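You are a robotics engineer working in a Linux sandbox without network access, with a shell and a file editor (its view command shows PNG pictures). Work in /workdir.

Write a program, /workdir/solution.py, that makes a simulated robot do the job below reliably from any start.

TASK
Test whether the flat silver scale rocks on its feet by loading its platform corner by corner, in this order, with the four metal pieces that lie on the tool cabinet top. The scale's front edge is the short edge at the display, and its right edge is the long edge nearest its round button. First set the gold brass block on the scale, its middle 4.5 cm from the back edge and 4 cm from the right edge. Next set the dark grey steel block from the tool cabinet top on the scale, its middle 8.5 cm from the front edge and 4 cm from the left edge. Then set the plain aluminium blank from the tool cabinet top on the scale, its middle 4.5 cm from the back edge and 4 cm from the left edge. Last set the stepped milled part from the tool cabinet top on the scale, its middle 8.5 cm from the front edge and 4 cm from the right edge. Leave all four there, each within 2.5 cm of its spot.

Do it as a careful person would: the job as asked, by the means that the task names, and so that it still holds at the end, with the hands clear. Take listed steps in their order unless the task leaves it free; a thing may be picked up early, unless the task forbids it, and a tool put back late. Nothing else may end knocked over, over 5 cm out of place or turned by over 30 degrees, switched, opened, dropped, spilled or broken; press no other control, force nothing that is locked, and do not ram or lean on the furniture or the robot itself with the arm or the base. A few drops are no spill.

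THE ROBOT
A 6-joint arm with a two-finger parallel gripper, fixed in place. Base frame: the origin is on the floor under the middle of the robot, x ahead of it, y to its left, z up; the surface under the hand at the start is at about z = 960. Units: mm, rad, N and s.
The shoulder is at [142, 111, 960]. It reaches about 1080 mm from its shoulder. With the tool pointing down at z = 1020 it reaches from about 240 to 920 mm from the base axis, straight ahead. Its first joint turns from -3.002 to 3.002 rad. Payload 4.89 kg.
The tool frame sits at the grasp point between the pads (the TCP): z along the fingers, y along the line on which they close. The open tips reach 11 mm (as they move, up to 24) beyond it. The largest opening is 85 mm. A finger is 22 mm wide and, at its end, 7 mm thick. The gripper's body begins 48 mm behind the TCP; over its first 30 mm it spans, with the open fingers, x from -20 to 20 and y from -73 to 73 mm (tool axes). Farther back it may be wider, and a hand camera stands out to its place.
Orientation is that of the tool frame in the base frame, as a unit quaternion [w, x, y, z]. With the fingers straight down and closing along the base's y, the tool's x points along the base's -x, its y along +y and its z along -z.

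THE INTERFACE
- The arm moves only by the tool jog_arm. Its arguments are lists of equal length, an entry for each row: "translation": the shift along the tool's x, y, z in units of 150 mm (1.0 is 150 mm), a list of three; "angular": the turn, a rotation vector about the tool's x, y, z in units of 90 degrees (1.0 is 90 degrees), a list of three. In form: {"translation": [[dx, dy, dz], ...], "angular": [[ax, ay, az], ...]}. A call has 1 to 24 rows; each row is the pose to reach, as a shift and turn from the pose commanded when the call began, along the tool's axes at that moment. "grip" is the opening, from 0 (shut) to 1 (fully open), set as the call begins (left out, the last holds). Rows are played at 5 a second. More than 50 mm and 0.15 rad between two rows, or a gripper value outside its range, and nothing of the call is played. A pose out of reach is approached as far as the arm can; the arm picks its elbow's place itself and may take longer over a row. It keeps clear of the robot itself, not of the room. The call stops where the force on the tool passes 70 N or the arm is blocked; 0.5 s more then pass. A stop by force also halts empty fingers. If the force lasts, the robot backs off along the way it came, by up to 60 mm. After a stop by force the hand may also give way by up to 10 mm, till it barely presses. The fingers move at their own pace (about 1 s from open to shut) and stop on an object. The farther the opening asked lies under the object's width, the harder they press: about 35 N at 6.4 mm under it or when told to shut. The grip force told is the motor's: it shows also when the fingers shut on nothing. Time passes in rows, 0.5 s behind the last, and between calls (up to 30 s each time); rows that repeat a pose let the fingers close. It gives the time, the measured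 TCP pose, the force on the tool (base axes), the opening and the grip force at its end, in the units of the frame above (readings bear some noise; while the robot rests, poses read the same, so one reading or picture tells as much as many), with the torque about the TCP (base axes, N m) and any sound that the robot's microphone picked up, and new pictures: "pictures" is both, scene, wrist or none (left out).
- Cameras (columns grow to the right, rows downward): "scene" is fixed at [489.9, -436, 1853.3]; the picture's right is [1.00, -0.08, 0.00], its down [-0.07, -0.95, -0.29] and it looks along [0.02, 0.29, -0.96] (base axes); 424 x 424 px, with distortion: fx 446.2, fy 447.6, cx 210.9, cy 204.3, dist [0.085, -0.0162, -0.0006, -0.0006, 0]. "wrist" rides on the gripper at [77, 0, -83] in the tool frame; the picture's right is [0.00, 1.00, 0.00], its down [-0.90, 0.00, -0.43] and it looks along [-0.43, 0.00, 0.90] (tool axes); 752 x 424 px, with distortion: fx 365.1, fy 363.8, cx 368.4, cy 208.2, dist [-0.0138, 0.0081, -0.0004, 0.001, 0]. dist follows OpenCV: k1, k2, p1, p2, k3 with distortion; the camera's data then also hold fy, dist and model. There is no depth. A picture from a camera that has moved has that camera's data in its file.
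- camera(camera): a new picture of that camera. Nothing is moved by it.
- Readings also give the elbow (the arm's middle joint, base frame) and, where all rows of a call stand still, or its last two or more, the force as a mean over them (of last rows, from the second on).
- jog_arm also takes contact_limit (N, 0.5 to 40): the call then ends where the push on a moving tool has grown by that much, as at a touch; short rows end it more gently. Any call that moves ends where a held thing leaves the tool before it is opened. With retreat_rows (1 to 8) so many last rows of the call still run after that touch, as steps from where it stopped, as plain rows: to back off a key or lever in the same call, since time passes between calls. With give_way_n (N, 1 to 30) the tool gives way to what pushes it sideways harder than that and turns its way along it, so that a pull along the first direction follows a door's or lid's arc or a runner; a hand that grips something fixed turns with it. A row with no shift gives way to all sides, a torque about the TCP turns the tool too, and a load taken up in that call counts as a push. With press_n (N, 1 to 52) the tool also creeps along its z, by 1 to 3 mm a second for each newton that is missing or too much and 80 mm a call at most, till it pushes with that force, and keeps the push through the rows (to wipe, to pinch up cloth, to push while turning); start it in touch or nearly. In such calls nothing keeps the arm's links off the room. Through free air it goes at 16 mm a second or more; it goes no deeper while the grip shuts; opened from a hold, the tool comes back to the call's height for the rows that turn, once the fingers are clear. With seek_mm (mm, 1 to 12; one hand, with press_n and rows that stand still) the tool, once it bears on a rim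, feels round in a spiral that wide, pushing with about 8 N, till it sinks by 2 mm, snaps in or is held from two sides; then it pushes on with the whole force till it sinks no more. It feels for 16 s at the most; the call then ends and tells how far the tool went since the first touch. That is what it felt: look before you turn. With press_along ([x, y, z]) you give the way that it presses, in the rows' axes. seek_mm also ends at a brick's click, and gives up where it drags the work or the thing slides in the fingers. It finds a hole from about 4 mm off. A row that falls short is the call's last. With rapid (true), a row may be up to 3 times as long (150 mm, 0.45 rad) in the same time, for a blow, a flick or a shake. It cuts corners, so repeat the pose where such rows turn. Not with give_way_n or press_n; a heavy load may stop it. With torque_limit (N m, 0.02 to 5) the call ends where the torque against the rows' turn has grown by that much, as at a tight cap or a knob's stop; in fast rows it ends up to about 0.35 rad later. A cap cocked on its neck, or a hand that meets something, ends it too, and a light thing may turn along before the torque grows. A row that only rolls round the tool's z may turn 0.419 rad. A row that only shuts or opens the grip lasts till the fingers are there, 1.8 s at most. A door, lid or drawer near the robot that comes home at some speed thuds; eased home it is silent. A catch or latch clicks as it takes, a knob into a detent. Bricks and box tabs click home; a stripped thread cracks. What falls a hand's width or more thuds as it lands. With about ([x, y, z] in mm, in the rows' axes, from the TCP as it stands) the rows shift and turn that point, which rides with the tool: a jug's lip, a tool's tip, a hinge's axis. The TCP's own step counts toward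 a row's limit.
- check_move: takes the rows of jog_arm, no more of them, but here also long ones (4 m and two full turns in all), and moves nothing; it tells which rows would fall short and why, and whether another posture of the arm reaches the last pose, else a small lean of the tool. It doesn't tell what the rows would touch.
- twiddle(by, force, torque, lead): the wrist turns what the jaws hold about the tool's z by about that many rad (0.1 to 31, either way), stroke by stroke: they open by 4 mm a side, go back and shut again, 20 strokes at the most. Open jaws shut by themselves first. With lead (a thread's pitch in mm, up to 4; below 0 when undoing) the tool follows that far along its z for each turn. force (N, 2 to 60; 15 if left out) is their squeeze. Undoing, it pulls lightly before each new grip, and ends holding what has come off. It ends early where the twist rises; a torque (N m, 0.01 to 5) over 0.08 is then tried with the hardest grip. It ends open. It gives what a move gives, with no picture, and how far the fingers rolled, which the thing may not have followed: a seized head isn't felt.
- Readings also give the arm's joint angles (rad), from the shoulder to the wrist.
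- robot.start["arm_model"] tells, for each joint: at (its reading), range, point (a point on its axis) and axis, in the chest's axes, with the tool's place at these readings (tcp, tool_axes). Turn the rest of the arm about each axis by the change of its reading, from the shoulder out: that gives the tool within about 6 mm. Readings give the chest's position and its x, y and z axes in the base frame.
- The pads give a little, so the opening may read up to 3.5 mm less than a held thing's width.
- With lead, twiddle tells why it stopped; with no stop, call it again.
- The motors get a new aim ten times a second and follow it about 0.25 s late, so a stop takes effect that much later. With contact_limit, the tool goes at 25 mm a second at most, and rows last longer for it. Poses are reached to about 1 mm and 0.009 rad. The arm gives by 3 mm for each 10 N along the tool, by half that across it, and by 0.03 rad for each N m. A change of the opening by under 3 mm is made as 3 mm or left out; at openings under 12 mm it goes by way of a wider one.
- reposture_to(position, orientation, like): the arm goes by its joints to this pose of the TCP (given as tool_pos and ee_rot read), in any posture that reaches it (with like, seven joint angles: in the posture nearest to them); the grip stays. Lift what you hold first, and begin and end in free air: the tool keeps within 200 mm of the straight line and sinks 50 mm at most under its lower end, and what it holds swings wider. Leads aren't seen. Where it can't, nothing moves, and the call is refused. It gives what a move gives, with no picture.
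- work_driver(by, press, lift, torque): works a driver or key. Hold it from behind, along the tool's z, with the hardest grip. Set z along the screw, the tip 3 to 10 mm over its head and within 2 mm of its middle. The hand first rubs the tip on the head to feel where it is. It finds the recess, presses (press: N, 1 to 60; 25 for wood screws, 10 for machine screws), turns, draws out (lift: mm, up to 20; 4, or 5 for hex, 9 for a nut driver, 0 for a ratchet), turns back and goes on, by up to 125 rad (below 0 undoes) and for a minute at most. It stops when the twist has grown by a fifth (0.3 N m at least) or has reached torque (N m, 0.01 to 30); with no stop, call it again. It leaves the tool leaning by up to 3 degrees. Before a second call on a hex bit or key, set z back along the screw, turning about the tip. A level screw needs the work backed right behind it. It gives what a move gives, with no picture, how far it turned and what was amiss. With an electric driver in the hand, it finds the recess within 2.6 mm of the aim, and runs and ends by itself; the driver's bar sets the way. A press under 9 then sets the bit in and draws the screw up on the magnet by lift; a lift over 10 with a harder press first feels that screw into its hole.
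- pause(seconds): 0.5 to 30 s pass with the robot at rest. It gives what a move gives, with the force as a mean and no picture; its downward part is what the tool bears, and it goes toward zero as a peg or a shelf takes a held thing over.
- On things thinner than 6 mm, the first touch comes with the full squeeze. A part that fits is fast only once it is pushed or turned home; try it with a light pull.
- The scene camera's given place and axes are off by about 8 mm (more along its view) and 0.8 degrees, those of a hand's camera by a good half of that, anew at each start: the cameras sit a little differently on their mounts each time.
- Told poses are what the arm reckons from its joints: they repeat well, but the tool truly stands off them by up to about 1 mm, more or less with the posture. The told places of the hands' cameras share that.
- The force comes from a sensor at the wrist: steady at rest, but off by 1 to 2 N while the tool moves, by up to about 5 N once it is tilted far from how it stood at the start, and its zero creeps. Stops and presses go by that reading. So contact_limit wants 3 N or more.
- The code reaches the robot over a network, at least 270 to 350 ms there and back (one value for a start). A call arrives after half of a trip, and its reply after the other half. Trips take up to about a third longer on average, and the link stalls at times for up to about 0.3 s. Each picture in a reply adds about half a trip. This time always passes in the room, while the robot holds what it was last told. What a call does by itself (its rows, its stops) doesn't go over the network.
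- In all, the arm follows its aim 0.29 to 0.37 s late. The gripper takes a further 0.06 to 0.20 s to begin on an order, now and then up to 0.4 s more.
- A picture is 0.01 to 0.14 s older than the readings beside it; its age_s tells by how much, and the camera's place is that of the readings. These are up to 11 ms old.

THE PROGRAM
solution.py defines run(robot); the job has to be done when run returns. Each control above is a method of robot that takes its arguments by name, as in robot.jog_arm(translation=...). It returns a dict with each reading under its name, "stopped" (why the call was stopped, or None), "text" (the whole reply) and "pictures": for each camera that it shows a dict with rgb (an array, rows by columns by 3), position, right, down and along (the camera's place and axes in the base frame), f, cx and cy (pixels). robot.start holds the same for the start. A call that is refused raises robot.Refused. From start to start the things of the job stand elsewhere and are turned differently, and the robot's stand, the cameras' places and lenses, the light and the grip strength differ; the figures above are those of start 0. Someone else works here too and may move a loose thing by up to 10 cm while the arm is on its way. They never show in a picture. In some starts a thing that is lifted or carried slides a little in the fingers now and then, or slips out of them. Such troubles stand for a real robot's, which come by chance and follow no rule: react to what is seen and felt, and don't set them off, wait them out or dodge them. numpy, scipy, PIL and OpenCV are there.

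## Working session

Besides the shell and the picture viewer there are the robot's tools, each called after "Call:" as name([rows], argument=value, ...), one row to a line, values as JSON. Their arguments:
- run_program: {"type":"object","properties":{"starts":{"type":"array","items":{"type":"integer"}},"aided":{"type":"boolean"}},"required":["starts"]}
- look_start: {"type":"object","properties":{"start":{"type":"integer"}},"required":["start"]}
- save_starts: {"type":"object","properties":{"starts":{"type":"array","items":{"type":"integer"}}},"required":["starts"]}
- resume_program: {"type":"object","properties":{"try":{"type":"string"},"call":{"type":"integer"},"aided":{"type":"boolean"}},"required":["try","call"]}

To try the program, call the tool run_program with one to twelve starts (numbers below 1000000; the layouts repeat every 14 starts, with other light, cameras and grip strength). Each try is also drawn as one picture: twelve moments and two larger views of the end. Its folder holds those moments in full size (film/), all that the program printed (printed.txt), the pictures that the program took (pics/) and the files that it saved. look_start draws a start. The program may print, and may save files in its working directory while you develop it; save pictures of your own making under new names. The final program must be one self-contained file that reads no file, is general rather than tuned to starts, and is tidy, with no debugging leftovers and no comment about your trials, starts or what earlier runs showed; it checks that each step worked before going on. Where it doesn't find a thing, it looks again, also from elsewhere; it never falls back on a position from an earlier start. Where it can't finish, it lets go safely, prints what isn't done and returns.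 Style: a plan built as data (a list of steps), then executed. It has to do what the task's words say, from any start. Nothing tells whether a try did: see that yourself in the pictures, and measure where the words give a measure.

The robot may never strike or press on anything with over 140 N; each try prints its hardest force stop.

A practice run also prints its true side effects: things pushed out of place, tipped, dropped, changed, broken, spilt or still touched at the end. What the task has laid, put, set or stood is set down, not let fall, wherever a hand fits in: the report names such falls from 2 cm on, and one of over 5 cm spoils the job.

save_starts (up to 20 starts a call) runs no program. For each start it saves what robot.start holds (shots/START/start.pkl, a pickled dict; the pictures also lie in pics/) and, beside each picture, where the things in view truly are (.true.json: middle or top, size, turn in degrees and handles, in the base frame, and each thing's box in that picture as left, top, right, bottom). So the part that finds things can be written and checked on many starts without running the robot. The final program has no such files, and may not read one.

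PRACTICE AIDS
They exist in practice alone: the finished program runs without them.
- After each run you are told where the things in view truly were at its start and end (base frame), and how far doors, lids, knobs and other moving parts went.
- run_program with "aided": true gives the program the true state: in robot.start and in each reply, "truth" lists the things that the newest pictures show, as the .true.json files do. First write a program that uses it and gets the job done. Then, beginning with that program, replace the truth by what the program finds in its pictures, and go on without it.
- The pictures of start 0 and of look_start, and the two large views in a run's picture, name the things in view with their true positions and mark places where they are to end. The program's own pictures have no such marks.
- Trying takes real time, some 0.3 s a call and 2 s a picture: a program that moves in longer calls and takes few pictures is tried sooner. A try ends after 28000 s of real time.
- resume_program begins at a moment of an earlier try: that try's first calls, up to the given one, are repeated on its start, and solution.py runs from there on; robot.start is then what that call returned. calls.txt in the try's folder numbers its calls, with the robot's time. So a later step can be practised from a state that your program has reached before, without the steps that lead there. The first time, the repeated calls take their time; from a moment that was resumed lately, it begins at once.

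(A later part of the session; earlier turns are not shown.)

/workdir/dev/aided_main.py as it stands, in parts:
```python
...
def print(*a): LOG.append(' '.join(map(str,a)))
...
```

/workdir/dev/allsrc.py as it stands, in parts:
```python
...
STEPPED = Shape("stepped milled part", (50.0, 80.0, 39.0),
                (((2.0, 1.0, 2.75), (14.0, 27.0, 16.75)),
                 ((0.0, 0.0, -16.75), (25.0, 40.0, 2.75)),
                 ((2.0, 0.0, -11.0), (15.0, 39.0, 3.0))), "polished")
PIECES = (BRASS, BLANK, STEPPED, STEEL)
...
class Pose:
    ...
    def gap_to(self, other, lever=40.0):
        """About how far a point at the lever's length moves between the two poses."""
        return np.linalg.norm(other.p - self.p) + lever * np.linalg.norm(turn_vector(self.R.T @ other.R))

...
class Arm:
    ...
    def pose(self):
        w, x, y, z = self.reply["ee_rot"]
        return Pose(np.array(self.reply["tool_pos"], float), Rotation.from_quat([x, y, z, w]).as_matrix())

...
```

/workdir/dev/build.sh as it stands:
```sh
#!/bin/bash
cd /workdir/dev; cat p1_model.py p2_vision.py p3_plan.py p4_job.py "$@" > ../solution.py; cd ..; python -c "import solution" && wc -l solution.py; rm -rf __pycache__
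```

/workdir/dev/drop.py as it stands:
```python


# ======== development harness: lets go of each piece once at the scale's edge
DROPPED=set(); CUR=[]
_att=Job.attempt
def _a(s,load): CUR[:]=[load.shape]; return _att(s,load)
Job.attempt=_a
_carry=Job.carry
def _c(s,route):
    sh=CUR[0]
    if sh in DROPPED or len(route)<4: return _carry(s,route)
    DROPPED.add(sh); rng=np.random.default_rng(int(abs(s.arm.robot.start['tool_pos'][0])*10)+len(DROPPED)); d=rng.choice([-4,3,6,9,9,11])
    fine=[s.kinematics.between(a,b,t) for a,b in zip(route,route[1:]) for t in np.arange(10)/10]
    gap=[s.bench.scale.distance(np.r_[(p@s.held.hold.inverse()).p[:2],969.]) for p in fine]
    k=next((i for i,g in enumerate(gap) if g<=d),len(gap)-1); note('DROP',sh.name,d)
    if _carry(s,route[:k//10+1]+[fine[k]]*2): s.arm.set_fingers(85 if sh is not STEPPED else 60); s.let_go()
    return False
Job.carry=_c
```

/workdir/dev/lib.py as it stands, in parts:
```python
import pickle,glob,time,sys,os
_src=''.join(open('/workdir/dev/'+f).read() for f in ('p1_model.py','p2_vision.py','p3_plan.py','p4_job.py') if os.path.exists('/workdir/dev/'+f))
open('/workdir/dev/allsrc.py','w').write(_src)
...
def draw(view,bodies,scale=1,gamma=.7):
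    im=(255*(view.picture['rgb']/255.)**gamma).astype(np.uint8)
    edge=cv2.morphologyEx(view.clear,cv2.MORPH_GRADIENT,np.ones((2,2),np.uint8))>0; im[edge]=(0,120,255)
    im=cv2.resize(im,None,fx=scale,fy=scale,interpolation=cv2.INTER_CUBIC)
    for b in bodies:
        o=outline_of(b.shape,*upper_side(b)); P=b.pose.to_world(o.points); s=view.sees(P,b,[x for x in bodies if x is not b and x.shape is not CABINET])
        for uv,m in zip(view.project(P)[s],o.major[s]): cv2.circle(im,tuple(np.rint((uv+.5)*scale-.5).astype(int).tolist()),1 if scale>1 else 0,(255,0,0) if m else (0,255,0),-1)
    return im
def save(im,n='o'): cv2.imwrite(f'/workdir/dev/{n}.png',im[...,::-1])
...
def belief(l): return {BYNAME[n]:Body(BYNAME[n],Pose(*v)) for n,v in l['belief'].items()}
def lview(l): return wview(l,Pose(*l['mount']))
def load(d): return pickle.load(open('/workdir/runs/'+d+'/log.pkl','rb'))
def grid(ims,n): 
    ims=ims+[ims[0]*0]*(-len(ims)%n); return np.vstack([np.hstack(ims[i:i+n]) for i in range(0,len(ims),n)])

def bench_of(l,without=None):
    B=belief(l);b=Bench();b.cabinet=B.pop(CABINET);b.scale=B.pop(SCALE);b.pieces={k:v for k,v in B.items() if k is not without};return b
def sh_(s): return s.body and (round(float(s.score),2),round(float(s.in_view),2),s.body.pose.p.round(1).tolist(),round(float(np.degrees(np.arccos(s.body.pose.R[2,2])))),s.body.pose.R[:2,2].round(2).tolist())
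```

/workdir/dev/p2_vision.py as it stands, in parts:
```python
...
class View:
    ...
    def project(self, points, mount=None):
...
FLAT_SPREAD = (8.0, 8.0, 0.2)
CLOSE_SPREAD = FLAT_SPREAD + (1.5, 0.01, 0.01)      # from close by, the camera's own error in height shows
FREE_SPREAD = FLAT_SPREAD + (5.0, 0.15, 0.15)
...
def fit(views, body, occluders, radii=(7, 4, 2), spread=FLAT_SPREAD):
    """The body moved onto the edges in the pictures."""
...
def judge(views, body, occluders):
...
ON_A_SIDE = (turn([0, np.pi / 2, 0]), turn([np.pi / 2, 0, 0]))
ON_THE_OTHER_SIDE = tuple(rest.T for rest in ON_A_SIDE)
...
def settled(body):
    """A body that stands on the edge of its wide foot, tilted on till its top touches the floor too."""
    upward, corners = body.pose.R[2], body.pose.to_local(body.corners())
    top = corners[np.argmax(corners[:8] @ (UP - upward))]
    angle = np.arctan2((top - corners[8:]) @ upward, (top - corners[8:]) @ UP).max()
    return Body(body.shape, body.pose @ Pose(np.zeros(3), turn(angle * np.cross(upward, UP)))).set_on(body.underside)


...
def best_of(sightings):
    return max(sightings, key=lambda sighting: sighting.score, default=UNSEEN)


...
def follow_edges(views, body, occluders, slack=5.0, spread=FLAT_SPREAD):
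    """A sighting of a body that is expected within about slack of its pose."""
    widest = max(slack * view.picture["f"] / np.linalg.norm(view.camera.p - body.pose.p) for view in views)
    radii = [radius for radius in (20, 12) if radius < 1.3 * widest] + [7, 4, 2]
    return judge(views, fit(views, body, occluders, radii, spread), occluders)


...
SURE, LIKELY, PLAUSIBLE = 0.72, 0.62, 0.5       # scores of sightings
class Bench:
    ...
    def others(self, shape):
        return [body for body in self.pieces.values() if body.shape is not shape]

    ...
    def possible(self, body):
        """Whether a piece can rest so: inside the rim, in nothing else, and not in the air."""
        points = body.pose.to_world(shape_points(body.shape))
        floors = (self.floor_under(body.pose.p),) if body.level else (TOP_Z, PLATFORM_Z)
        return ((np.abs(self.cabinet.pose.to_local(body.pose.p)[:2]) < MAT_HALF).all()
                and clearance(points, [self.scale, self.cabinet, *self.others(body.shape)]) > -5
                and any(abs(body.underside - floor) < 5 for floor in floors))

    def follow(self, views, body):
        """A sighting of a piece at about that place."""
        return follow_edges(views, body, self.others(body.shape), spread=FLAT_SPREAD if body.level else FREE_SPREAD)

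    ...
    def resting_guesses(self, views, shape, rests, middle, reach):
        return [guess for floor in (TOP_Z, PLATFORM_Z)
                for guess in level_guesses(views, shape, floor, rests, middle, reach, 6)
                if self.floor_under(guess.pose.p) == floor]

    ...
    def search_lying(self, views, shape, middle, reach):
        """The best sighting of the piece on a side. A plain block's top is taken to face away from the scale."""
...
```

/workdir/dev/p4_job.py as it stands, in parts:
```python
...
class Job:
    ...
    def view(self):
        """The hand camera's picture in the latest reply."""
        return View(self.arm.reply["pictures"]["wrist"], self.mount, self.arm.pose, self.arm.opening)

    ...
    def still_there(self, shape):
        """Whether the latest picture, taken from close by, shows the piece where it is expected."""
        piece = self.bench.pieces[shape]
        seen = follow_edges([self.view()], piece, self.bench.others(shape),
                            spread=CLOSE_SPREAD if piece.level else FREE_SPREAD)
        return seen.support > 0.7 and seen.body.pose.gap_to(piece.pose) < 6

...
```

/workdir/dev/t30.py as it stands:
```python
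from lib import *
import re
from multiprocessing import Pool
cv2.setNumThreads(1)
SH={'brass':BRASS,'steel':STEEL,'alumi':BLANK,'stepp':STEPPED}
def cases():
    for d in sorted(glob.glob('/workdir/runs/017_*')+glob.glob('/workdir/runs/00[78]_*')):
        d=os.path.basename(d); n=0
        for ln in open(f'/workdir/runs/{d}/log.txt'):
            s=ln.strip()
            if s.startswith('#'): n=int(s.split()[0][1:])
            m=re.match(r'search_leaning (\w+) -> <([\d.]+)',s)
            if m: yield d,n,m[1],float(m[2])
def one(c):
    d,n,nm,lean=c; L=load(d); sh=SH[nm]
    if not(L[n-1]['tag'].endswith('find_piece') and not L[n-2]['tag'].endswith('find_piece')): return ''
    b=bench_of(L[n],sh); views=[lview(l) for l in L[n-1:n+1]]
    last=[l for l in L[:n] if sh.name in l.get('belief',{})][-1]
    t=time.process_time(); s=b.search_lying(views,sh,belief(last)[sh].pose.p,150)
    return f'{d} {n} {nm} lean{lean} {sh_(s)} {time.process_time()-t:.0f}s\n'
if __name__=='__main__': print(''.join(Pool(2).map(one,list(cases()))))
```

```bash
cd /workdir/dev; awk '/^#85 /,/^#97 /' ../runs/017_start3/log.txt | grep "^#\|stepp" | cut -c1-125; cat > t31.py <<'E'
from lib import *
L=load('017_start3'); T=belief(L[152])[STEPPED]; print(T.pose.p,T.pose.R.round(2).tolist())
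ims=[]
for n in (86,87,150,151):
    v=lview(L[n]); im=draw(v,[T],2); u=(v.project(T.pose.p)*2).astype(int); u=np.clip(u,[180,180],[1504-180,848-180]); ims.append(im[u[1]-180:u[1]+180,u[0]-180:u[0]+180])
save(grid(ims,4))
b=bench_of(L[87],STEPPED); views=[lview(l) for l in L[86:88]]
print(sh_(b.follow(views,T)), b.possible(T))
G=[settled(g) for g in b.resting_guesses(views,STEPPED,ON_A_SIDE+ON_THE_OTHER_SIDE,T.pose.p,150)]
G.sort(key=lambda g:g.pose.gap_to(T.pose))
for g in G[:4]:
    f=fit(views,g,b.others(STEPPED),(12,7,4,2),CLOSE_SPREAD); print(round(g.pose.gap_to(T.pose),1),g.pose.p,g.pose.R[2].round(2).tolist(),sh_(judge(views,f,b.others(STEPPED))),b.possible(f))
E
python t31.py
```

```text
#85 attempt jog_arm t 296.2 [671.9, -327.5, 1155.2] F [-0.8, 0.3, -0.1] w 40.5  
attempt stepp -> False (5.4s)
#86 find_piece jog_arm t 299.0 [669.9, -303.0, 1170.3] F [-0.8, 0.8, 0.3] w 85.3  
#87 find_piece jog_arm t 303.1 [646.6, -328.4, 1169.4] F [-0.4, 0.5, 0.4] w 85.3  
  search_upright stepp -> <0.30 v0.93 s0.42 w0.09 stepp[714.5, -275.7, 979.5] y-132 t0> (2.3s)
  search_lying stepp -> <0.90 v0.81 s0.98 w0.97 stepp[712.4, -284.7, 981.0] y-128 t104> (2.8s)
  search_leaning stepp -> <0.00 v0.00 s0.00 w0.00 LOOK None> (13.3s)
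 locate stepp -> True (18.3s)
find_piece stepp -> None (18.9s)
#88 attempt/aim jog_arm t 330.3 [768.5, -217.6, 1058.7] F [-0.1, -0.1, -1.8] w 85.3  
  follow stepp -> <0.91 v0.97 s0.90 w0.93 stepp[712.3, -284.7, 984.3] y-136 t110> 
#89 attempt/aim jog_arm t 336.7 [772.1, -219.1, 1046.9] F [0.2, -0.3, -0.7] w 85.3  
  follow stepp -> <0.80 v0.97 s0.80 w0.91 stepp[712.2, -285.5, 984.3] y-129 t113> 
 aim stepp -> G(w54 o76 st0/14 c19 [-7.4, 1.0, 15.5] lean60) (10.0s)
#90 attempt/grip jog_arm t 339.5 [744.3, -246.0, 1010.6] F [0.8, -0.1, -1.8] w 76.0  
   fe <0.90 v0.97 s0.86 w0.95 stepp[712.0, -285.0, 982.2] y-130 t109>
  still_there stepp -> True 
#91 attempt/grip jog_arm t 342.6 [722.9, -272.2, 986.2] F [0.2, -0.4, -2.6] w 76.0  
   fe <0.81 v0.97 s0.87 w0.85 stepp[712.3, -284.6, 980.6] y-129 t104>
  still_there stepp -> False 
#92 attempt/grip jog_arm t 345.2 [772.3, -219.0, 1046.2] F [0.2, -1.2, -2.3] w 76.0  
 grip stepp -> False 
attempt stepp -> False (11.1s)
#93 find_piece jog_arm t 348.2 [721.0, -179.2, 1132.7] F [-0.1, -0.6, -2.0] w 85.3  
#94 find_piece jog_arm t 349.4 [719.8, -179.6, 1132.8] F [0.6, 0.4, -1.2] w 85.3  
#95 find_piece jog_arm t 354.3 [685.0, -283.8, 1169.6] F [-0.7, 1.0, -0.1] w 85.3  
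  search_upright stepp -> <0.34 v0.87 s0.42 w0.22 stepp[712.2, -281.5, 979.5] y49 t0> (1.5s)
  search_lying stepp -> <0.68 v0.93 s0.66 w0.81 stepp[711.9, -285.1, 983.4] y-126 t112> (1.8s)
  search_leaning stepp -> <0.00 v0.97 s0.27 w0.00 LOOK stepp[651.7, -319.1, 1011.4] y43 t31> (8.1s)
 locate stepp -> True (11.4s)
find_piece stepp -> None (12.2s)
#96 attempt/aim jog_arm t 373.1 [768.3, -216.3, 1056.2] F [0.1, -0.6, -1.8] w 85.3  
  follow stepp -> <0.85 v0.97 s0.80 w0.92 stepp[711.9, -285.2, 984.3] y-134 t111> 
 aim stepp -> G(w54 o76 st0/20 c29 [-14.8, 1.0, 16.5] lean66) (3.9s)
#97 attempt/grip jog_arm t 375.8 [745.5, -247.2, 1021.5] F [-0.2, -0.2, -0.8] w 76.0  
[ 712.8 -284.7  980.3] [[-0.14, -0.75, 0.64], [-0.19, 0.66, 0.73], [-0.97, -0.02, -0.23]]
(0.9, 0.81, [712.4, -284.7, 981.0], 104, [0.64, 0.72]) True
3.6 [ 711.5 -282.9  980.5] [-0.97, 0.0, -0.26] (0.9, 0.81, [712.4, -284.7, 981.0], 104, [0.64, 0.72]) True
111.5 [ 716.1 -275.4  978.2] [0.93, 0.0, -0.36] (0.41, 0.97, [717.9, -279.4, 974.5], 103, [-0.63, -0.74]) False
125.9 [ 730.7 -199.1  980.5] [-0.97, 0.0, -0.26] (0.08, 0.67, [728.4, -198.5, 976.3], 104, [-0.22, 0.94]) False
131.9 [ 710.9 -278.1  978.2] [0.93, 0.0, -0.36] (0.68, 0.81, [710.0, -284.7, 978.6], 117, [0.61, 0.65]) True
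```

View /workdir/dev/o.png

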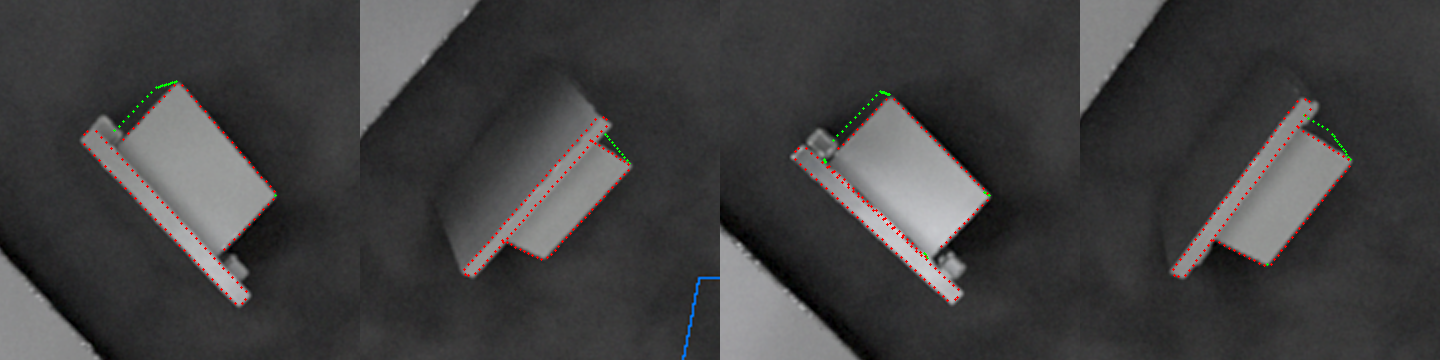

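```bash
cd /workdir/dev; cat > t32.py <<'E'
from lib import *
import re
from multiprocessing import Pool
cv2.setNumThreads(1)
def one(d):
    d=os.path.basename(d); L=load(d); out=''
    for n,l in enumerate(L[:-3]):
        if l['tag'].endswith('aim') and L[n-1]['tag'].endswith('find_piece'):
            B=belief(l)
            for sh in PIECES:
                if not B[sh].level:
                    b=bench_of(l); o=b.others(sh); body=B[sh]
                    k=n
                    while L[k+1]['tag'].endswith('aim'): k+=1
                    s=follow_edges([lview(L[k])],body,o); f=follow_edges([lview(L[k])],body,o,spread=FREE_SPREAD)
                    out+=f'{d} {n} {sh.name[:5]} t{np.degrees(np.arccos(body.pose.R[2,2])):.0f} flat {s.score:.2f} free {f.score:.2f} gap {f.body.pose.gap_to(s.body.pose):.1f} |'
                    body=s.body if s.score>=SURE else best_of([s,f]).body
                    for j in (k+1,k+2):
                        if L[j]['tag'].endswith('grip') and 'wrist' in (L[j].get('pictures') or {}):
                            for sp in (CLOSE_SPREAD,FREE_SPREAD):
                                s=follow_edges([lview(L[j])],body,o,spread=sp); out+=f' {s.support:.2f}/{s.body.pose.gap_to(body.pose):.1f}'
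                            out+=' |'
                    out+='\n'
    return out
if __name__=='__main__': print(''.join(Pool(2).map(one,sorted(glob.glob('/workdir/runs/017_*')+glob.glob('/workdir/runs/00[78]_*')))))
E
python t32.py
```

```text
007_start3 71 alumi t14 flat 0.96 free 0.97 gap 0.8 | 1.00/1.2 1.00/1.2 | 0.97/1.8 0.97/1.8 |
007_start3 94 stepp t24 flat 0.87 free 0.88 gap 1.9 | 0.93/1.7 0.93/1.7 | 0.93/1.0 0.93/1.0 |
007_start4 41 steel t18 flat 0.82 free 0.84 gap 1.7 | 0.99/0.7 0.99/0.6 | 0.94/1.2 0.94/1.1 |
007_start4 65 alumi t16 flat 0.96 free 0.97 gap 0.9 | 0.98/1.6 0.98/1.6 | 0.98/1.8 0.98/1.8 |
008_start2 42 steel t23 flat 0.93 free 0.92 gap 1.3 | 0.05/10.2 0.04/12.0 |
008_start2 71 alumi t18 flat 0.94 free 0.95 gap 1.4 | 0.99/0.9 0.99/0.9 | 0.96/1.2 0.96/1.2 |
008_start2 94 stepp t27 flat 0.79 free 0.79 gap 0.3 | 0.92/0.8 0.92/0.8 | 0.93/1.2 0.93/1.2 |
008_start5 18 brass t21 flat 0.95 free 0.98 gap 3.8 | 0.23/10.9 0.31/23.8 |
008_start5 75 alumi t18 flat 0.93 free 0.95 gap 1.7 | 0.99/1.2 0.99/1.2 | 0.91/1.3 0.91/1.3 |
017_start2 42 steel t22 flat 0.92 free 0.93 gap 0.7 | 0.97/1.5 0.97/1.5 | 0.99/1.2 0.99/1.2 |
017_start2 66 alumi t17 flat 0.94 free 0.94 gap 0.6 | 0.99/0.8 0.99/0.8 | 0.97/0.9 0.97/0.9 |
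017_start2 89 stepp t29 flat 0.85 free 0.87 gap 0.5 | 0.89/1.1 0.89/1.1 | 0.91/1.0 0.91/1.0 |
017_start3 65 alumi t17 flat 0.93 free 0.94 gap 0.7 | 0.99/1.3 0.99/1.3 | 0.95/1.8 0.94/1.8 |
017_start3 88 stepp t104 flat 0.88 free 0.91 gap 3.4 | 0.89/4.2 0.86/4.5 | 0.87/1.3 0.87/1.3 |
017_start3 96 stepp t112 flat 0.82 free 0.85 gap 3.8 | 0.86/6.8 0.85/9.0 |
017_start3 102 stepp t112 flat 0.81 free 0.88 gap 3.4 | 0.85/10.1 0.87/11.6 |
017_start3 108 stepp t113 flat 0.76 free 0.84 gap 4.4 | 0.85/11.2 0.87/12.4 |
017_start3 114 stepp t113 flat 0.69 free 0.86 gap 4.6 | 0.88/7.2 0.82/9.3 |
017_start3 120 stepp t113 flat 0.81 free 0.87 gap 2.9 | 0.89/10.0 0.88/10.9 |
017_start3 126 stepp t104 flat 0.85 free 0.88 gap 3.6 | 0.86/1.6 0.86/1.8 |
017_start3 134 stepp t113 flat 0.71 free 0.73 gap 5.0 | 0.75/4.2 0.74/13.5 |
017_start3 141 stepp t107 flat 0.85 free 0.84 gap 3.1 | 0.91/3.6 0.87/4.9 |
017_start3 148 stepp t113 flat 0.47 free 0.58 gap 11.0 |
017_start3 152 stepp t104 flat 0.82 free 0.87 gap 4.7 | 0.83/5.7 0.81/6.5 | 0.90/1.4 0.90/1.2 |
017_start5 84 stepp t105 flat 0.90 free 0.91 gap 2.9 | 0.90/2.4 0.92/2.8 | 0.93/1.5 0.92/1.8 |
017_start8 18 brass t24 flat 0.98 free 0.99 gap 1.3 | 1.00/1.1 1.00/1.1 | 1.00/0.8 1.00/0.8 |
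017_start8 65 alumi t18 flat 0.90 free 0.91 gap 1.0 | 0.99/0.8 0.99/0.8 | 0.85/0.9 0.85/0.9 |
```

```bash
cd /workdir/dev; python - <<'E'
p=open('p2_vision.py').read()
p=p.replace("return follow_edges(views, body, self.others(body.shape), spread=FLAT_SPREAD if body.level else FREE_SPREAD)","return follow_edges(views, body, self.others(body.shape))")
open('p2_vision.py','w').write(p)
p=open('p4_job.py').read()
p=p.replace('''        seen = follow_edges([self.view()], piece, self.bench.others(shape),
                            spread=CLOSE_SPREAD if piece.level else FREE_SPREAD)
''','''        seen = follow_edges([self.view()], piece, self.bench.others(shape), spread=CLOSE_SPREAD)
''')
open('p4_job.py','w').write(p)
E
cat > t33.py <<'E'
from t30 import *
def one(c):
    d,n,nm,lean=c; L=load(d); sh=SH[nm]
    if lean>.7: return ''
    k=n
    while L[k-1]['tag'].endswith('find_piece'): k-=1
    ls=[l for l in L[k:n+1] if 'wrist' in (l.get('pictures') or {})]
    if len(ls)!=2: return ''
    b=bench_of(L[n],sh); views=[lview(l) for l in ls]
    t=time.process_time(); s=b.search_lying(views,sh,views[-1].middle,150)
    return f'{d} {n} {nm} {sh_(s)} {time.process_time()-t:.0f}s\n'
if __name__=='__main__': print(''.join(Pool(2).map(one,list(cases()))))
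E
python t33.py
```

```text
007_start2 41 steel (0.94, 1.0, [617.5, -313.1, 985.0], 90, [0.71, 0.71]) 2s
008_start5 97 stepp (0.92, 0.81, [740.1, -268.9, 981.0], 105, [0.76, 0.6]) 12s
008_start8 17 brass (0.96, 1.0, [597.9, -201.9, 985.0], 90, [0.62, 0.78]) 3s
017_start3 87 stepp (0.9, 0.81, [712.4, -284.7, 981.0], 104, [0.64, 0.72]) 9s
017_start3 95 stepp (0.71, 0.93, [709.4, -284.7, 979.6], 108, [0.64, 0.71]) 5s
017_start3 101 stepp (0.8, 0.97, [709.9, -284.3, 978.1], 107, [0.63, 0.72]) 5s
017_start3 107 stepp (0.85, 0.97, [712.9, -284.7, 980.5], 104, [0.64, 0.73]) 7s
017_start3 113 stepp (0.8, 0.97, [709.8, -284.3, 978.3], 107, [0.63, 0.71]) 7s
017_start3 119 stepp (0.84, 0.97, [712.8, -284.9, 980.3], 104, [0.64, 0.73]) 8s
017_start3 125 stepp (0.9, 0.81, [712.4, -284.9, 981.2], 104, [0.64, 0.72]) 6s
017_start3 133 stepp (0.81, 0.89, [712.7, -284.9, 980.7], 104, [0.64, 0.73]) 7s
017_start3 140 stepp (0.82, 0.97, [713.1, -284.7, 980.0], 103, [0.64, 0.73]) 6s
017_start3 147 stepp (0.82, 0.97, [713.0, -284.5, 980.6], 103, [0.64, 0.74]) 6s
017_start3 151 stepp (0.85, 0.97, [712.8, -284.7, 980.3], 104, [0.64, 0.73]) 7s
017_start5 83 stepp (0.91, 0.81, [739.3, -263.2, 982.0], 105, [0.69, 0.68]) 9s
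```

```bash
cd /workdir/dev; ./build.sh spy.py drop.py
```

```text
1583 solution.py
```

Call:
run_program(starts=[3,4,5], aided=true)

```text
start 3: the program ran to its end; ended at 360 s after 102 calls; force stops 0; side effects: none; picture: runs/018_start3/film.png
truly, at the start (base frame, mm): brass block middle [781.0, -238.0, 972.0], turned 90.0 degrees; parts scale pan top [577.0, -365.0, 978.0], turned 45.0 degrees; steel block middle [689.0, -185.0, 970.0], turned -93.0 degrees; aluminium blank middle [923.0, -229.0, 980.0], turned 45.0 degrees; unchecked part middle [779.0, -62.0, 980.0], turned 45.0 degrees; parts scale middle [590.0, -378.0, 969.0], turned 45.0 degrees; top tool cabinet drawer middle [579.0, -226.0, 872.0], slid to 0.0 (shut 0.0, open 375.0)
truly, at the end (base frame, mm): brass block middle [577.0, -298.0, 990.0], turned 45.0 degrees; parts scale pan top [577.0, -365.0, 978.0], turned 45.0 degrees; steel block middle [576.0, -427.0, 988.0], turned -135.0 degrees; aluminium blank middle [513.0, -364.0, 998.0], turned 45.0 degrees; unchecked part middle [641.0, -363.0, 998.0], turned 45.0 degrees; parts scale middle [590.0, -378.0, 969.0], turned 45.0 degrees; top tool cabinet drawer middle [579.0, -226.0, 872.0], slid to 0.0 (shut 0.0, open 375.0); parts scale tare button middle [689.0, -400.0, 979.0], slid to -0.0 (shut 0.0, open 2.0)
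truly, parts that move: top tool cabinet drawer slides from 0 (shut) to 375 (open) mm: 0 at the start, 0 to 0 on the way, 0 at the end; parts scale tare button slides from 0 (shut) to 2 (open) mm: -0 at the start, -0 to -0 on the way, -0 at the end
Done: the four pieces stand on their spots.

start 4: the program ran to its end; ended at 368 s after 108 calls; force stops 0; side effects: none; picture: runs/018_start4/film.png
truly, at the start (base frame, mm): brass block middle [740.0, -175.0, 972.0], turned -40.0 degrees; parts scale pan top [538.0, -326.0, 978.0], turned 45.0 degrees; steel block middle [667.0, -120.0, 970.0], turned 152.0 degrees; aluminium blank middle [834.0, -79.0, 980.0], turned 45.0 degrees; unchecked part middle [721.0, -61.0, 980.0], turned 45.0 degrees; parts scale middle [551.0, -339.0, 969.0], turned 45.0 degrees
truly, at the end (base frame, mm): brass block middle [537.0, -261.0, 990.0], turned -135.0 degrees; parts scale pan top [538.0, -326.0, 978.0], turned 45.0 degrees; steel block middle [537.0, -389.0, 988.0], turned -135.0 degrees; aluminium blank middle [473.0, -324.0, 998.0], turned 45.0 degrees; unchecked part middle [600.0, -324.0, 998.0], turned 46.0 degrees; parts scale middle [551.0, -339.0, 969.0], turned 45.0 degrees; top tool cabinet drawer middle [544.0, -190.0, 872.0], slid to 0.0 (shut 0.0, open 375.0); parts scale tare button middle [651.0, -361.0, 979.0], slid to -0.0 (shut 0.0, open 2.0)
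truly, parts that move: parts scale tare button slides from 0 (shut) to 2 (open) mm: -0 at the start, -0 to -0 on the way, -0 at the end; top tool cabinet drawer slides from 0 (shut) to 375 (open) mm: 0 at the start, 0 to 0 on the way, 0 at the end
Done: the four pieces stand on their spots.

start 5: the program ran to its end; ended at 419 s after 112 calls; force stops 0; side effects: none; picture: runs/018_start5/film.png
truly, at the start (base frame, mm): brass block middle [796.0, -221.0, 972.0], turned -5.0 degrees; parts scale pan top [612.0, -330.0, 978.0], turned 45.0 degrees; steel block middle [732.0, -149.0, 970.0], turned 85.0 degrees; aluminium blank middle [969.0, -152.0, 980.0], turned 45.0 degrees; unchecked part middle [787.0, -73.0, 980.0], turned 45.0 degrees; parts scale middle [625.0, -342.0, 969.0], turned 45.0 degrees; parts scale tare button middle [725.0, -364.0, 979.0], slid to -0.0 (shut 0.0, open 2.0); top tool cabinet drawer middle [615.0, -190.0, 872.0], slid to 0.0 (shut 0.0, open 375.0)
truly, at the end (base frame, mm): brass block middle [609.0, -265.0, 990.0], turned 45.0 degrees; parts scale pan top [612.0, -330.0, 978.0], turned 45.0 degrees; steel block middle [610.0, -393.0, 988.0], turned 45.0 degrees; aluminium blank middle [547.0, -329.0, 998.0], turned 44.0 degrees; unchecked part middle [674.0, -330.0, 998.0], turned 45.0 degrees; parts scale middle [625.0, -342.0, 969.0], turned 45.0 degrees; top tool cabinet drawer middle [615.0, -190.0, 872.0], slid to 0.0 (shut 0.0, open 375.0); parts scale tare button middle [725.0, -364.0, 979.0], slid to -0.0 (shut 0.0, open 2.0)
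truly, parts that move: parts scale tare button slides from 0 (shut) to 2 (open) mm: -0 at the start, -0 to -0 on the way, -0 at the end; top tool cabinet drawer slides from 0 (shut) to 375 (open) mm: 0 at the start, 0 to 0 on the way, 0 at the end
Done: the four pieces stand on their spots.
```

```bash
cd /workdir/dev; python rep.py '018_*' | cut -c1-600; grep -h "search_lying" ../runs/018_*/log.txt | grep -v "<0.[0-5]" | cut -c1-110
```

```text
018_start3 calls 102 miss 2.73 0.76 1.54 1.72 | 17:search_leaning brass; 17:find_piece brass; 23:measure_hold brass -> G(w60 o82 st0/14 c15 [-18.8, 0.0, 2.9] lean60); 40:find_piece steel; 64:search_leaning alumi; 64:find_piece alumi; 87:search_leaning stepp; 87:find_piece stepp
018_start4 calls 108 miss 0.31 0.44 0.20 1.00 | 17:find_piece brass; 31:still_there steel!; 32:grip steel!; 35:find_piece steel; 46:find_piece steel; 70:search_leaning alumi; 70:find_piece alumi; 93:search_leaning stepp; 93:find_piece stepp; 99:measure_hold stepp -> G(w28 o50 st-0/0 c1 [2.1, -2.6, 22.4] lean8)
018_start5 calls 112 miss 1.75 2.01 1.32 2.58 | 11:slip; 15:find_piece brass; 21:slip; 25:find_piece brass; 48:find_piece steel; 72:search_leaning alumi; 72:find_piece alumi; 95:search_leaning stepp; 95:find_piece stepp; 95:choose_grasp!; 95:aim stepp!; 97:search_leaning stepp; 97:find_piece stepp; 103:measure_hold stepp -> G(w54 o76 st0/20 c24 [-7.3, 1.0, 14.8] lean66)
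  search_lying brass -> <0.93 v1.00 s0.97 w0.93 brass[646.6, -247.9, 985.0] y50 t90> (1.4s)
  search_lying stepp -> <0.68 v0.81 s0.71 w0.82 stepp[734.8, -263.6, 979.8] y48 t118> (3.9s)
  search_lying stepp -> <0.93 v0.97 s0.96 w0.95 stepp[737.1, -263.7, 982.4] y-132 t105> (1.5s)
```

```bash
cd /workdir/dev; ./build.sh; cd ..; awk 'length>120' solution.py | wc -l; grep -n "truth\|open(\|pickle\|harness\|development" solution.py; md5sum solution.py; tail -5 solution.py
```

```text
1511 solution.py
0
d3a5216a5ce85c3c579e49c1d1d230fd  solution.py
            print("Not done: " + "; ".join(later.words for later in PLAN[number:]) + ".")
            with contextlib.suppress(Unfinished, robot.Refused):
                job.stand_clear()
            return
    print("Done: the four pieces stand on their spots.")
```

Call:
run_program(starts=[5000,5001,5002,5003,5004,5005,5006,5007,5008,5009,5010,5011])

```text
start 5000: the program ran to its end; ended at 204 s after 58 calls; force stops 0; side effects: none; picture: runs/019_start5000/film.png
truly, at the start (base frame, mm): brass block middle [677.0, -250.0, 972.0], turned 12.0 degrees; parts scale pan top [504.0, -363.0, 978.0], turned 45.0 degrees; steel block middle [616.0, -163.0, 970.0], turned 45.0 degrees; aluminium blank middle [805.0, -224.0, 980.0], turned 45.0 degrees; unchecked part middle [689.0, -55.0, 980.0], turned 45.0 degrees; parts scale middle [517.0, -375.0, 969.0], turned 45.0 degrees; parts scale tare button middle [617.0, -397.0, 979.0], slid to -0.0 (shut 0.0, open 2.0); top tool cabinet drawer middle [509.0, -226.0, 872.0], slid to 0.0 (shut 0.0, open 375.0)
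truly, at the end (base frame, mm): brass block middle [502.0, -297.0, 990.0], turned 45.0 degrees; parts scale pan top [504.0, -363.0, 978.0], turned 45.0 degrees; steel block middle [503.0, -425.0, 988.0], turned 45.0 degrees; aluminium blank middle [438.0, -362.0, 998.0], turned 45.0 degrees; unchecked part middle [566.0, -362.0, 998.0], turned 45.0 degrees; parts scale middle [517.0, -375.0, 969.0], turned 45.0 degrees; top tool cabinet drawer middle [509.0, -226.0, 872.0], slid to 0.0 (shut 0.0, open 375.0); parts scale tare button middle [617.0, -397.0, 979.0], slid to -0.0 (shut 0.0, open 2.0)
truly, parts that move: parts scale tare button slides from 0 (shut) to 2 (open) mm: -0 at the start, -0 to -0 on the way, -0 at the end; top tool cabinet drawer slides from 0 (shut) to 375 (open) mm: 0 at the start, 0 to 0 on the way, 0 at the end
Done: the four pieces stand on their spots.

start 5001: the program ran to its end; ended at 201 s after 58 calls; force stops 0; side effects: none; picture: runs/019_start5001/film.png
truly, at the start (base frame, mm): brass block middle [781.0, -238.0, 972.0], turned 90.0 degrees; parts scale pan top [577.0, -365.0, 978.0], turned 45.0 degrees; steel block middle [689.0, -185.0, 970.0], turned -93.0 degrees; aluminium blank middle [923.0, -229.0, 980.0], turned 45.0 degrees; unchecked part middle [779.0, -62.0, 980.0], turned 45.0 degrees; parts scale middle [590.0, -378.0, 969.0], turned 45.0 degrees; top tool cabinet drawer middle [579.0, -226.0, 872.0], slid to 0.0 (shut 0.0, open 375.0); parts scale tare button middle [689.0, -400.0, 979.0], slid to -0.0 (shut 0.0, open 2.0)
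truly, at the end (base frame, mm): brass block middle [575.0, -300.0, 990.0], turned 45.0 degrees; parts scale pan top [577.0, -365.0, 978.0], turned 45.0 degrees; steel block middle [576.0, -428.0, 988.0], turned -135.0 degrees; aluminium blank middle [511.0, -365.0, 998.0], turned 45.0 degrees; unchecked part middle [639.0, -364.0, 998.0], turned 45.0 degrees; parts scale middle [590.0, -378.0, 969.0], turned 45.0 degrees; top tool cabinet drawer middle [579.0, -226.0, 872.0], slid to 0.0 (shut 0.0, open 375.0); parts scale tare button middle [689.0, -400.0, 979.0], slid to -0.0 (shut 0.0, open 2.0)
truly, parts that move: top tool cabinet drawer slides from 0 (shut) to 375 (open) mm: 0 at the start, 0 to 0 on the way, 0 at the end; parts scale tare button slides from 0 (shut) to 2 (open) mm: -0 at the start, -0 to -0 on the way, -0 at the end
Done: the four pieces stand on their spots.

start 5002: the program ran to its end; ended at 211 s after 59 calls; force stops 0; side effects: none; picture: runs/019_start5002/film.png
truly, at the start (base frame, mm): brass block middle [740.0, -176.0, 972.0], turned -40.0 degrees; parts scale pan top [538.0, -326.0, 978.0], turned 45.0 degrees; steel block middle [667.0, -120.0, 970.0], turned 152.0 degrees; aluminium blank middle [834.0, -79.0, 980.0], turned 45.0 degrees; unchecked part middle [721.0, -61.0, 980.0], turned 45.0 degrees
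truly, at the end (base frame, mm): brass block middle [537.0, -259.0, 990.0], turned -135.0 degrees; parts scale pan top [538.0, -326.0, 978.0], turned 45.0 degrees; steel block middle [538.0, -388.0, 988.0], turned -135.0 degrees; aluminium blank middle [474.0, -324.0, 998.0], turned 45.0 degrees; unchecked part middle [601.0, -323.0, 998.0], turned 45.0 degrees; parts scale middle [551.0, -339.0, 969.0], turned 45.0 degrees; top tool cabinet drawer middle [544.0, -190.0, 872.0], slid to 0.0 (shut 0.0, open 375.0); parts scale tare button middle [650.0, -361.0, 979.0], slid to -0.0 (shut 0.0, open 2.0)
truly, parts that move: parts scale tare button slides from 0 (shut) to 2 (open) mm: -0 at the start, -0 to -0 on the way, -0 at the end; top tool cabinet drawer slides from 0 (shut) to 375 (open) mm: 0 at the start, 0 to 0 on the way, 0 at the end
Done: the four pieces stand on their spots.

start 5003: the program ran to its end; ended at 266 s after 77 calls; force stops 0; side effects: none; picture: runs/019_start5003/film.png
truly, at the start (base frame, mm): brass block middle [796.0, -221.0, 972.0], turned -5.0 degrees; parts scale pan top [612.0, -330.0, 978.0], turned 45.0 degrees; steel block middle [732.0, -149.0, 970.0], turned 85.0 degrees; aluminium blank middle [969.0, -152.0, 980.0], turned 45.0 degrees; unchecked part middle [787.0, -73.0, 980.0], turned 45.0 degrees; parts scale middle [625.0, -342.0, 969.0], turned 45.0 degrees; top tool cabinet drawer middle [615.0, -190.0, 872.0], slid to 0.0 (shut 0.0, open 375.0); parts scale tare button middle [725.0, -364.0, 979.0], slid to -0.0 (shut 0.0, open 2.0)
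truly, at the end (base frame, mm): brass block middle [611.0, -264.0, 990.0], turned 45.0 degrees; parts scale pan top [612.0, -330.0, 978.0], turned 45.0 degrees; steel block middle [612.0, -393.0, 988.0], turned 45.0 degrees; aluminium blank middle [547.0, -328.0, 998.0], turned 45.0 degrees; unchecked part middle [675.0, -328.0, 998.0], turned 45.0 degrees; parts scale middle [625.0, -342.0, 969.0], turned 45.0 degrees; parts scale tare button middle [725.0, -364.0, 979.0], slid to -0.0 (shut 0.0, open 2.0); top tool cabinet drawer middle [615.0, -190.0, 872.0], slid to 0.0 (shut 0.0, open 375.0)
truly, parts that move: top tool cabinet drawer slides from 0 (shut) to 375 (open) mm: 0 at the start, 0 to 0 on the way, 0 at the end; parts scale tare button slides from 0 (shut) to 2 (open) mm: -0 at the start, -0 to -0 on the way, -0 at the end
Done: the four pieces stand on their spots.

start 5004: the program ran to its end; ended at 209 s after 58 calls; force stops 0; side effects: none; picture: runs/019_start5004/film.png
truly, at the start (base frame, mm): brass block middle [646.0, -206.0, 972.0], turned -177.0 degrees; parts scale pan top [470.0, -328.0, 978.0], turned 45.0 degrees; steel block middle [565.0, -112.0, 970.0], turned -71.0 degrees; aluminium blank middle [735.0, -144.0, 980.0], turned 45.0 degrees; unchecked part middle [690.0, -47.0, 980.0], turned 45.0 degrees
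truly, at the end (base frame, mm): brass block middle [468.0, -263.0, 990.0], turned -135.0 degrees; parts scale pan top [470.0, -328.0, 978.0], turned 45.0 degrees; steel block middle [469.0, -391.0, 988.0], turned -135.0 degrees; aluminium blank middle [405.0, -328.0, 998.0], turned 45.0 degrees; unchecked part middle [532.0, -326.0, 998.0], turned 45.0 degrees; parts scale middle [482.0, -341.0, 969.0], turned 45.0 degrees; top tool cabinet drawer middle [473.0, -190.0, 872.0], slid to 0.0 (shut 0.0, open 375.0); parts scale tare button middle [582.0, -363.0, 979.0], slid to -0.0 (shut 0.0, open 2.0)
truly, parts that move: parts scale tare button slides from 0 (shut) to 2 (open) mm: -0 at the start, -0 to -0 on the way, -0 at the end; top tool cabinet drawer slides from 0 (shut) to 375 (open) mm: 0 at the start, 0 to 0 on the way, 0 at the end
Done: the four pieces stand on their spots.

start 5005: the program ran to its end; ended at 219 s after 63 calls; force stops 0; side effects: none; picture: runs/019_start5005/film.png
truly, at the start (base frame, mm): brass block middle [786.0, -263.0, 972.0], turned 45.0 degrees; parts scale pan top [576.0, -363.0, 978.0], turned 45.0 degrees; steel block middle [670.0, -159.0, 970.0], turned -160.0 degrees; aluminium blank middle [924.0, -226.0, 980.0], turned 45.0 degrees; unchecked part middle [776.0, -110.0, 980.0], turned 45.0 degrees; parts scale middle [588.0, -376.0, 969.0], turned 45.0 degrees; parts scale tare button middle [688.0, -398.0, 979.0], slid to -0.0 (shut 0.0, open 2.0); top tool cabinet drawer middle [579.0, -226.0, 872.0], slid to 0.0 (shut 0.0, open 375.0)
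truly, at the end (base frame, mm): brass block middle [574.0, -299.0, 990.0], turned 45.0 degrees; parts scale pan top [576.0, -363.0, 978.0], turned 45.0 degrees; steel block middle [574.0, -426.0, 988.0], turned -135.0 degrees; aluminium blank middle [511.0, -362.0, 998.0], turned 45.0 degrees; unchecked part middle [638.0, -362.0, 998.0], turned 45.0 degrees; parts scale middle [588.0, -376.0, 969.0], turned 45.0 degrees; top tool cabinet drawer middle [579.0, -226.0, 872.0], slid to 0.0 (shut 0.0, open 375.0); parts scale tare button middle [688.0, -398.0, 979.0], slid to -0.0 (shut 0.0, open 2.0)
truly, parts that move: parts scale tare button slides from 0 (shut) to 2 (open) mm: -0 at the start, -0 to -0 on the way, -0 at the end; top tool cabinet drawer slides from 0 (shut) to 375 (open) mm: 0 at the start, 0 to 0 on the way, 0 at the end
Done: the four pieces stand on their spots.

start 5006: the program ran to its end; ended at 327 s after 92 calls; force stops 0; side effects: none; picture: runs/019_start5006/film.png
truly, at the start (base frame, mm): brass block middle [757.0, -191.0, 972.0], turned 41.0 degrees; parts scale pan top [530.0, -291.0, 978.0], turned 45.0 degrees; steel block middle [640.0, -103.0, 970.0], turned 82.0 degrees; aluminium blank middle [911.0, -141.0, 980.0], turned 45.0 degrees; unchecked part middle [754.0, -36.0, 980.0], turned 45.0 degrees; parts scale middle [542.0, -303.0, 969.0], turned 45.0 degrees; parts scale tare button middle [642.0, -325.0, 979.0], slid to -0.0 (shut 0.0, open 2.0); top tool cabinet drawer middle [544.0, -190.0, 872.0], slid to 0.0 (shut 0.0, open 375.0)
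truly, at the end (base frame, mm): brass block middle [527.0, -224.0, 990.0], turned 45.0 degrees; parts scale pan top [530.0, -291.0, 978.0], turned 45.0 degrees; steel block middle [529.0, -353.0, 988.0], turned 45.0 degrees; aluminium blank middle [466.0, -289.0, 998.0], turned 45.0 degrees; unchecked part middle [590.0, -287.0, 998.0], turned 46.0 degrees; parts scale middle [542.0, -303.0, 969.0], turned 45.0 degrees; parts scale tare button middle [642.0, -325.0, 979.0], slid to -0.0 (shut 0.0, open 2.0); top tool cabinet drawer middle [544.0, -190.0, 872.0], slid to 0.0 (shut 0.0, open 375.0)
truly, parts that move: parts scale tare button slides from 0 (shut) to 2 (open) mm: -0 at the start, -0 to -0 on the way, -0 at the end; top tool cabinet drawer slides from 0 (shut) to 375 (open) mm: 0 at the start, 0 to 0 on the way, 0 at the end
Done: the four pieces stand on their spots.

start 5007: the program ran to its end; ended at 227 s after 64 calls; force stops 0; side effects: none; picture: runs/019_start5007/film.png
truly, at the start (base frame, mm): brass block middle [754.0, -219.0, 972.0], turned -26.0 degrees; parts scale pan top [506.0, -294.0, 978.0], turned 45.0 degrees; steel block middle [658.0, -128.0, 970.0], turned -80.0 degrees; aluminium blank middle [823.0, -71.0, 980.0], turned 45.0 degrees; unchecked part middle [721.0, -65.0, 980.0], turned 45.0 degrees; parts scale middle [519.0, -307.0, 969.0], turned 45.0 degrees; parts scale tare button middle [619.0, -329.0, 979.0], slid to -0.0 (shut 0.0, open 2.0)
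truly, at the end (base frame, mm): brass block middle [505.0, -230.0, 990.0], turned 45.0 degrees; parts scale pan top [506.0, -294.0, 978.0], turned 45.0 degrees; steel block middle [505.0, -355.0, 988.0], turned -135.0 degrees; aluminium blank middle [442.0, -292.0, 998.0], turned 45.0 degrees; unchecked part middle [569.0, -292.0, 998.0], turned 45.0 degrees; parts scale middle [519.0, -307.0, 969.0], turned 45.0 degrees; parts scale tare button middle [619.0, -329.0, 979.0], slid to -0.0 (shut 0.0, open 2.0); top tool cabinet drawer middle [544.0, -190.0, 872.0], slid to 0.0 (shut 0.0, open 375.0)
truly, parts that move: parts scale tare button slides from 0 (shut) to 2 (open) mm: -0 at the start, -0 to -0 on the way, -0 at the end; top tool cabinet drawer slides from 0 (shut) to 375 (open) mm: 0 at the start, 0 to 0 on the way, 0 at the end
Done: the four pieces stand on their spots.

start 5008: the program ran to its end; ended at 228 s after 60 calls; force stops 0; side effects: none; picture: runs/019_start5008/film.png
truly, at the start (base frame, mm): brass block middle [795.0, -172.0, 972.0], turned 16.0 degrees; parts scale pan top [561.0, -279.0, 978.0], turned 45.0 degrees; steel block middle [653.0, -67.0, 970.0], turned -146.0 degrees; aluminium blank middle [931.0, -167.0, 980.0], turned 45.0 degrees; unchecked part middle [770.0, 5.0, 980.0], turned 45.0 degrees; parts scale middle [574.0, -291.0, 969.0], turned 45.0 degrees; top tool cabinet drawer middle [579.0, -155.0, 872.0], slid to 0.0 (shut 0.0, open 375.0); parts scale tare button middle [674.0, -313.0, 979.0], slid to -0.0 (shut 0.0, open 2.0)
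truly, at the end (base frame, mm): brass block middle [560.0, -213.0, 990.0], turned 45.0 degrees; parts scale pan top [561.0, -279.0, 978.0], turned 45.0 degrees; steel block middle [560.0, -341.0, 988.0], turned -135.0 degrees; aluminium blank middle [496.0, -276.0, 998.0], turned 45.0 degrees; unchecked part middle [625.0, -278.0, 998.0], turned 45.0 degrees; parts scale middle [574.0, -291.0, 969.0], turned 45.0 degrees; parts scale tare button middle [674.0, -313.0, 979.0], slid to -0.0 (shut 0.0, open 2.0); top tool cabinet drawer middle [579.0, -155.0, 872.0], slid to 0.0 (shut 0.0, open 375.0)
truly, parts that move: top tool cabinet drawer slides from 0 (shut) to 375 (open) mm: 0 at the start, 0 to 0 on the way, 0 at the end; parts scale tare button slides from 0 (shut) to 2 (open) mm: -0 at the start, -0 to -0 on the way, -0 at the end
Done: the four pieces stand on their spots.

start 5009: the program ran to its end; ended at 208 s after 58 calls; force stops 0; side effects: none; picture: runs/019_start5009/film.png
truly, at the start (base frame, mm): brass block middle [701.0, -202.0, 972.0], turned -3.0 degrees; parts scale pan top [501.0, -289.0, 978.0], turned 45.0 degrees; steel block middle [596.0, -74.0, 970.0], turned -89.0 degrees; aluminium blank middle [831.0, -177.0, 980.0], turned 45.0 degrees; unchecked part middle [697.0, -23.0, 980.0], turned 45.0 degrees; parts scale middle [514.0, -302.0, 969.0], turned 45.0 degrees
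truly, at the end (base frame, mm): brass block middle [500.0, -224.0, 990.0], turned 45.0 degrees; parts scale pan top [501.0, -289.0, 978.0], turned 45.0 degrees; steel block middle [501.0, -352.0, 988.0], turned -135.0 degrees; aluminium blank middle [437.0, -288.0, 998.0], turned 45.0 degrees; unchecked part middle [564.0, -288.0, 998.0], turned 45.0 degrees; parts scale middle [514.0, -302.0, 969.0], turned 45.0 degrees; parts scale tare button middle [614.0, -324.0, 979.0], slid to -0.0 (shut 0.0, open 2.0); top tool cabinet drawer middle [509.0, -155.0, 872.0], slid to 0.0 (shut 0.0, open 375.0)
truly, parts that move: parts scale tare button slides from 0 (shut) to 2 (open) mm: -0 at the start, -0 to -0 on the way, -0 at the end; top tool cabinet drawer slides from 0 (shut) to 375 (open) mm: 0 at the start, 0 to 0 on the way, 0 at the end
Done: the four pieces stand on their spots.

start 5010: the program ran to its end; ended at 256 s after 73 calls; force stops 0; side effects: none; picture: runs/019_start5010/film.png
truly, at the start (base frame, mm): brass block middle [697.0, -200.0, 972.0], turned 149.0 degrees; parts scale pan top [501.0, -288.0, 978.0], turned 45.0 degrees; steel block middle [591.0, -92.0, 970.0], turned -139.0 degrees; aluminium blank middle [835.0, -185.0, 980.0], turned 45.0 degrees; unchecked part middle [675.0, 8.0, 980.0], turned 45.0 degrees; parts scale middle [513.0, -301.0, 969.0], turned 45.0 degrees; top tool cabinet drawer middle [509.0, -155.0, 872.0], slid to 0.0 (shut 0.0, open 375.0); parts scale tare button middle [613.0, -323.0, 979.0], slid to -0.0 (shut 0.0, open 2.0)
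truly, at the end (base frame, mm): brass block middle [499.0, -224.0, 990.0], turned -135.0 degrees; parts scale pan top [501.0, -289.0, 978.0], turned 45.0 degrees; steel block middle [500.0, -350.0, 988.0], turned -135.0 degrees; aluminium blank middle [437.0, -286.0, 998.0], turned 45.0 degrees; unchecked part middle [564.0, -287.0, 998.0], turned 45.0 degrees; parts scale middle [513.0, -301.0, 969.0], turned 45.0 degrees; parts scale tare button middle [613.0, -323.0, 979.0], slid to -0.0 (shut 0.0, open 2.0); top tool cabinet drawer middle [509.0, -155.0, 872.0], slid to 0.0 (shut 0.0, open 375.0)
truly, parts that move: top tool cabinet drawer slides from 0 (shut) to 375 (open) mm: 0 at the start, 0 to 0 on the way, 0 at the end; parts scale tare button slides from 0 (shut) to 2 (open) mm: -0 at the start, -0 to -0 on the way, -0 at the end
Done: the four pieces stand on their spots.

start 5011: the program ran to its end; ended at 202 s after 58 calls; force stops 0; side effects: none; picture: runs/019_start5011/film.png
truly, at the start (base frame, mm): brass block middle [774.0, -243.0, 972.0], turned 15.0 degrees; parts scale pan top [540.0, -328.0, 978.0], turned 45.0 degrees; steel block middle [688.0, -165.0, 970.0], turned 18.0 degrees; aluminium blank middle [844.0, -123.0, 980.0], turned 45.0 degrees; unchecked part middle [745.0, -87.0, 980.0], turned 45.0 degrees; top tool cabinet drawer middle [579.0, -226.0, 872.0], slid to 0.0 (shut 0.0, open 375.0)
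truly, at the end (base frame, mm): brass block middle [538.0, -264.0, 990.0], turned 45.0 degrees; parts scale pan top [540.0, -328.0, 978.0], turned 45.0 degrees; steel block middle [537.0, -389.0, 988.0], turned 44.0 degrees; aluminium blank middle [475.0, -328.0, 998.0], turned 45.0 degrees; unchecked part middle [601.0, -328.0, 998.0], turned 45.0 degrees; parts scale middle [553.0, -341.0, 969.0], turned 45.0 degrees; parts scale tare button middle [653.0, -363.0, 979.0], slid to -0.0 (shut 0.0, open 2.0); top tool cabinet drawer middle [579.0, -226.0, 872.0], slid to 0.0 (shut 0.0, open 375.0)
truly, parts that move: top tool cabinet drawer slides from 0 (shut) to 375 (open) mm: 0 at the start, 0 to 0 on the way, 0 at the end; parts scale tare button slides from 0 (shut) to 2 (open) mm: -0 at the start, -0 to -0 on the way, -0 at the end
Done: the four pieces stand on their spots.
```

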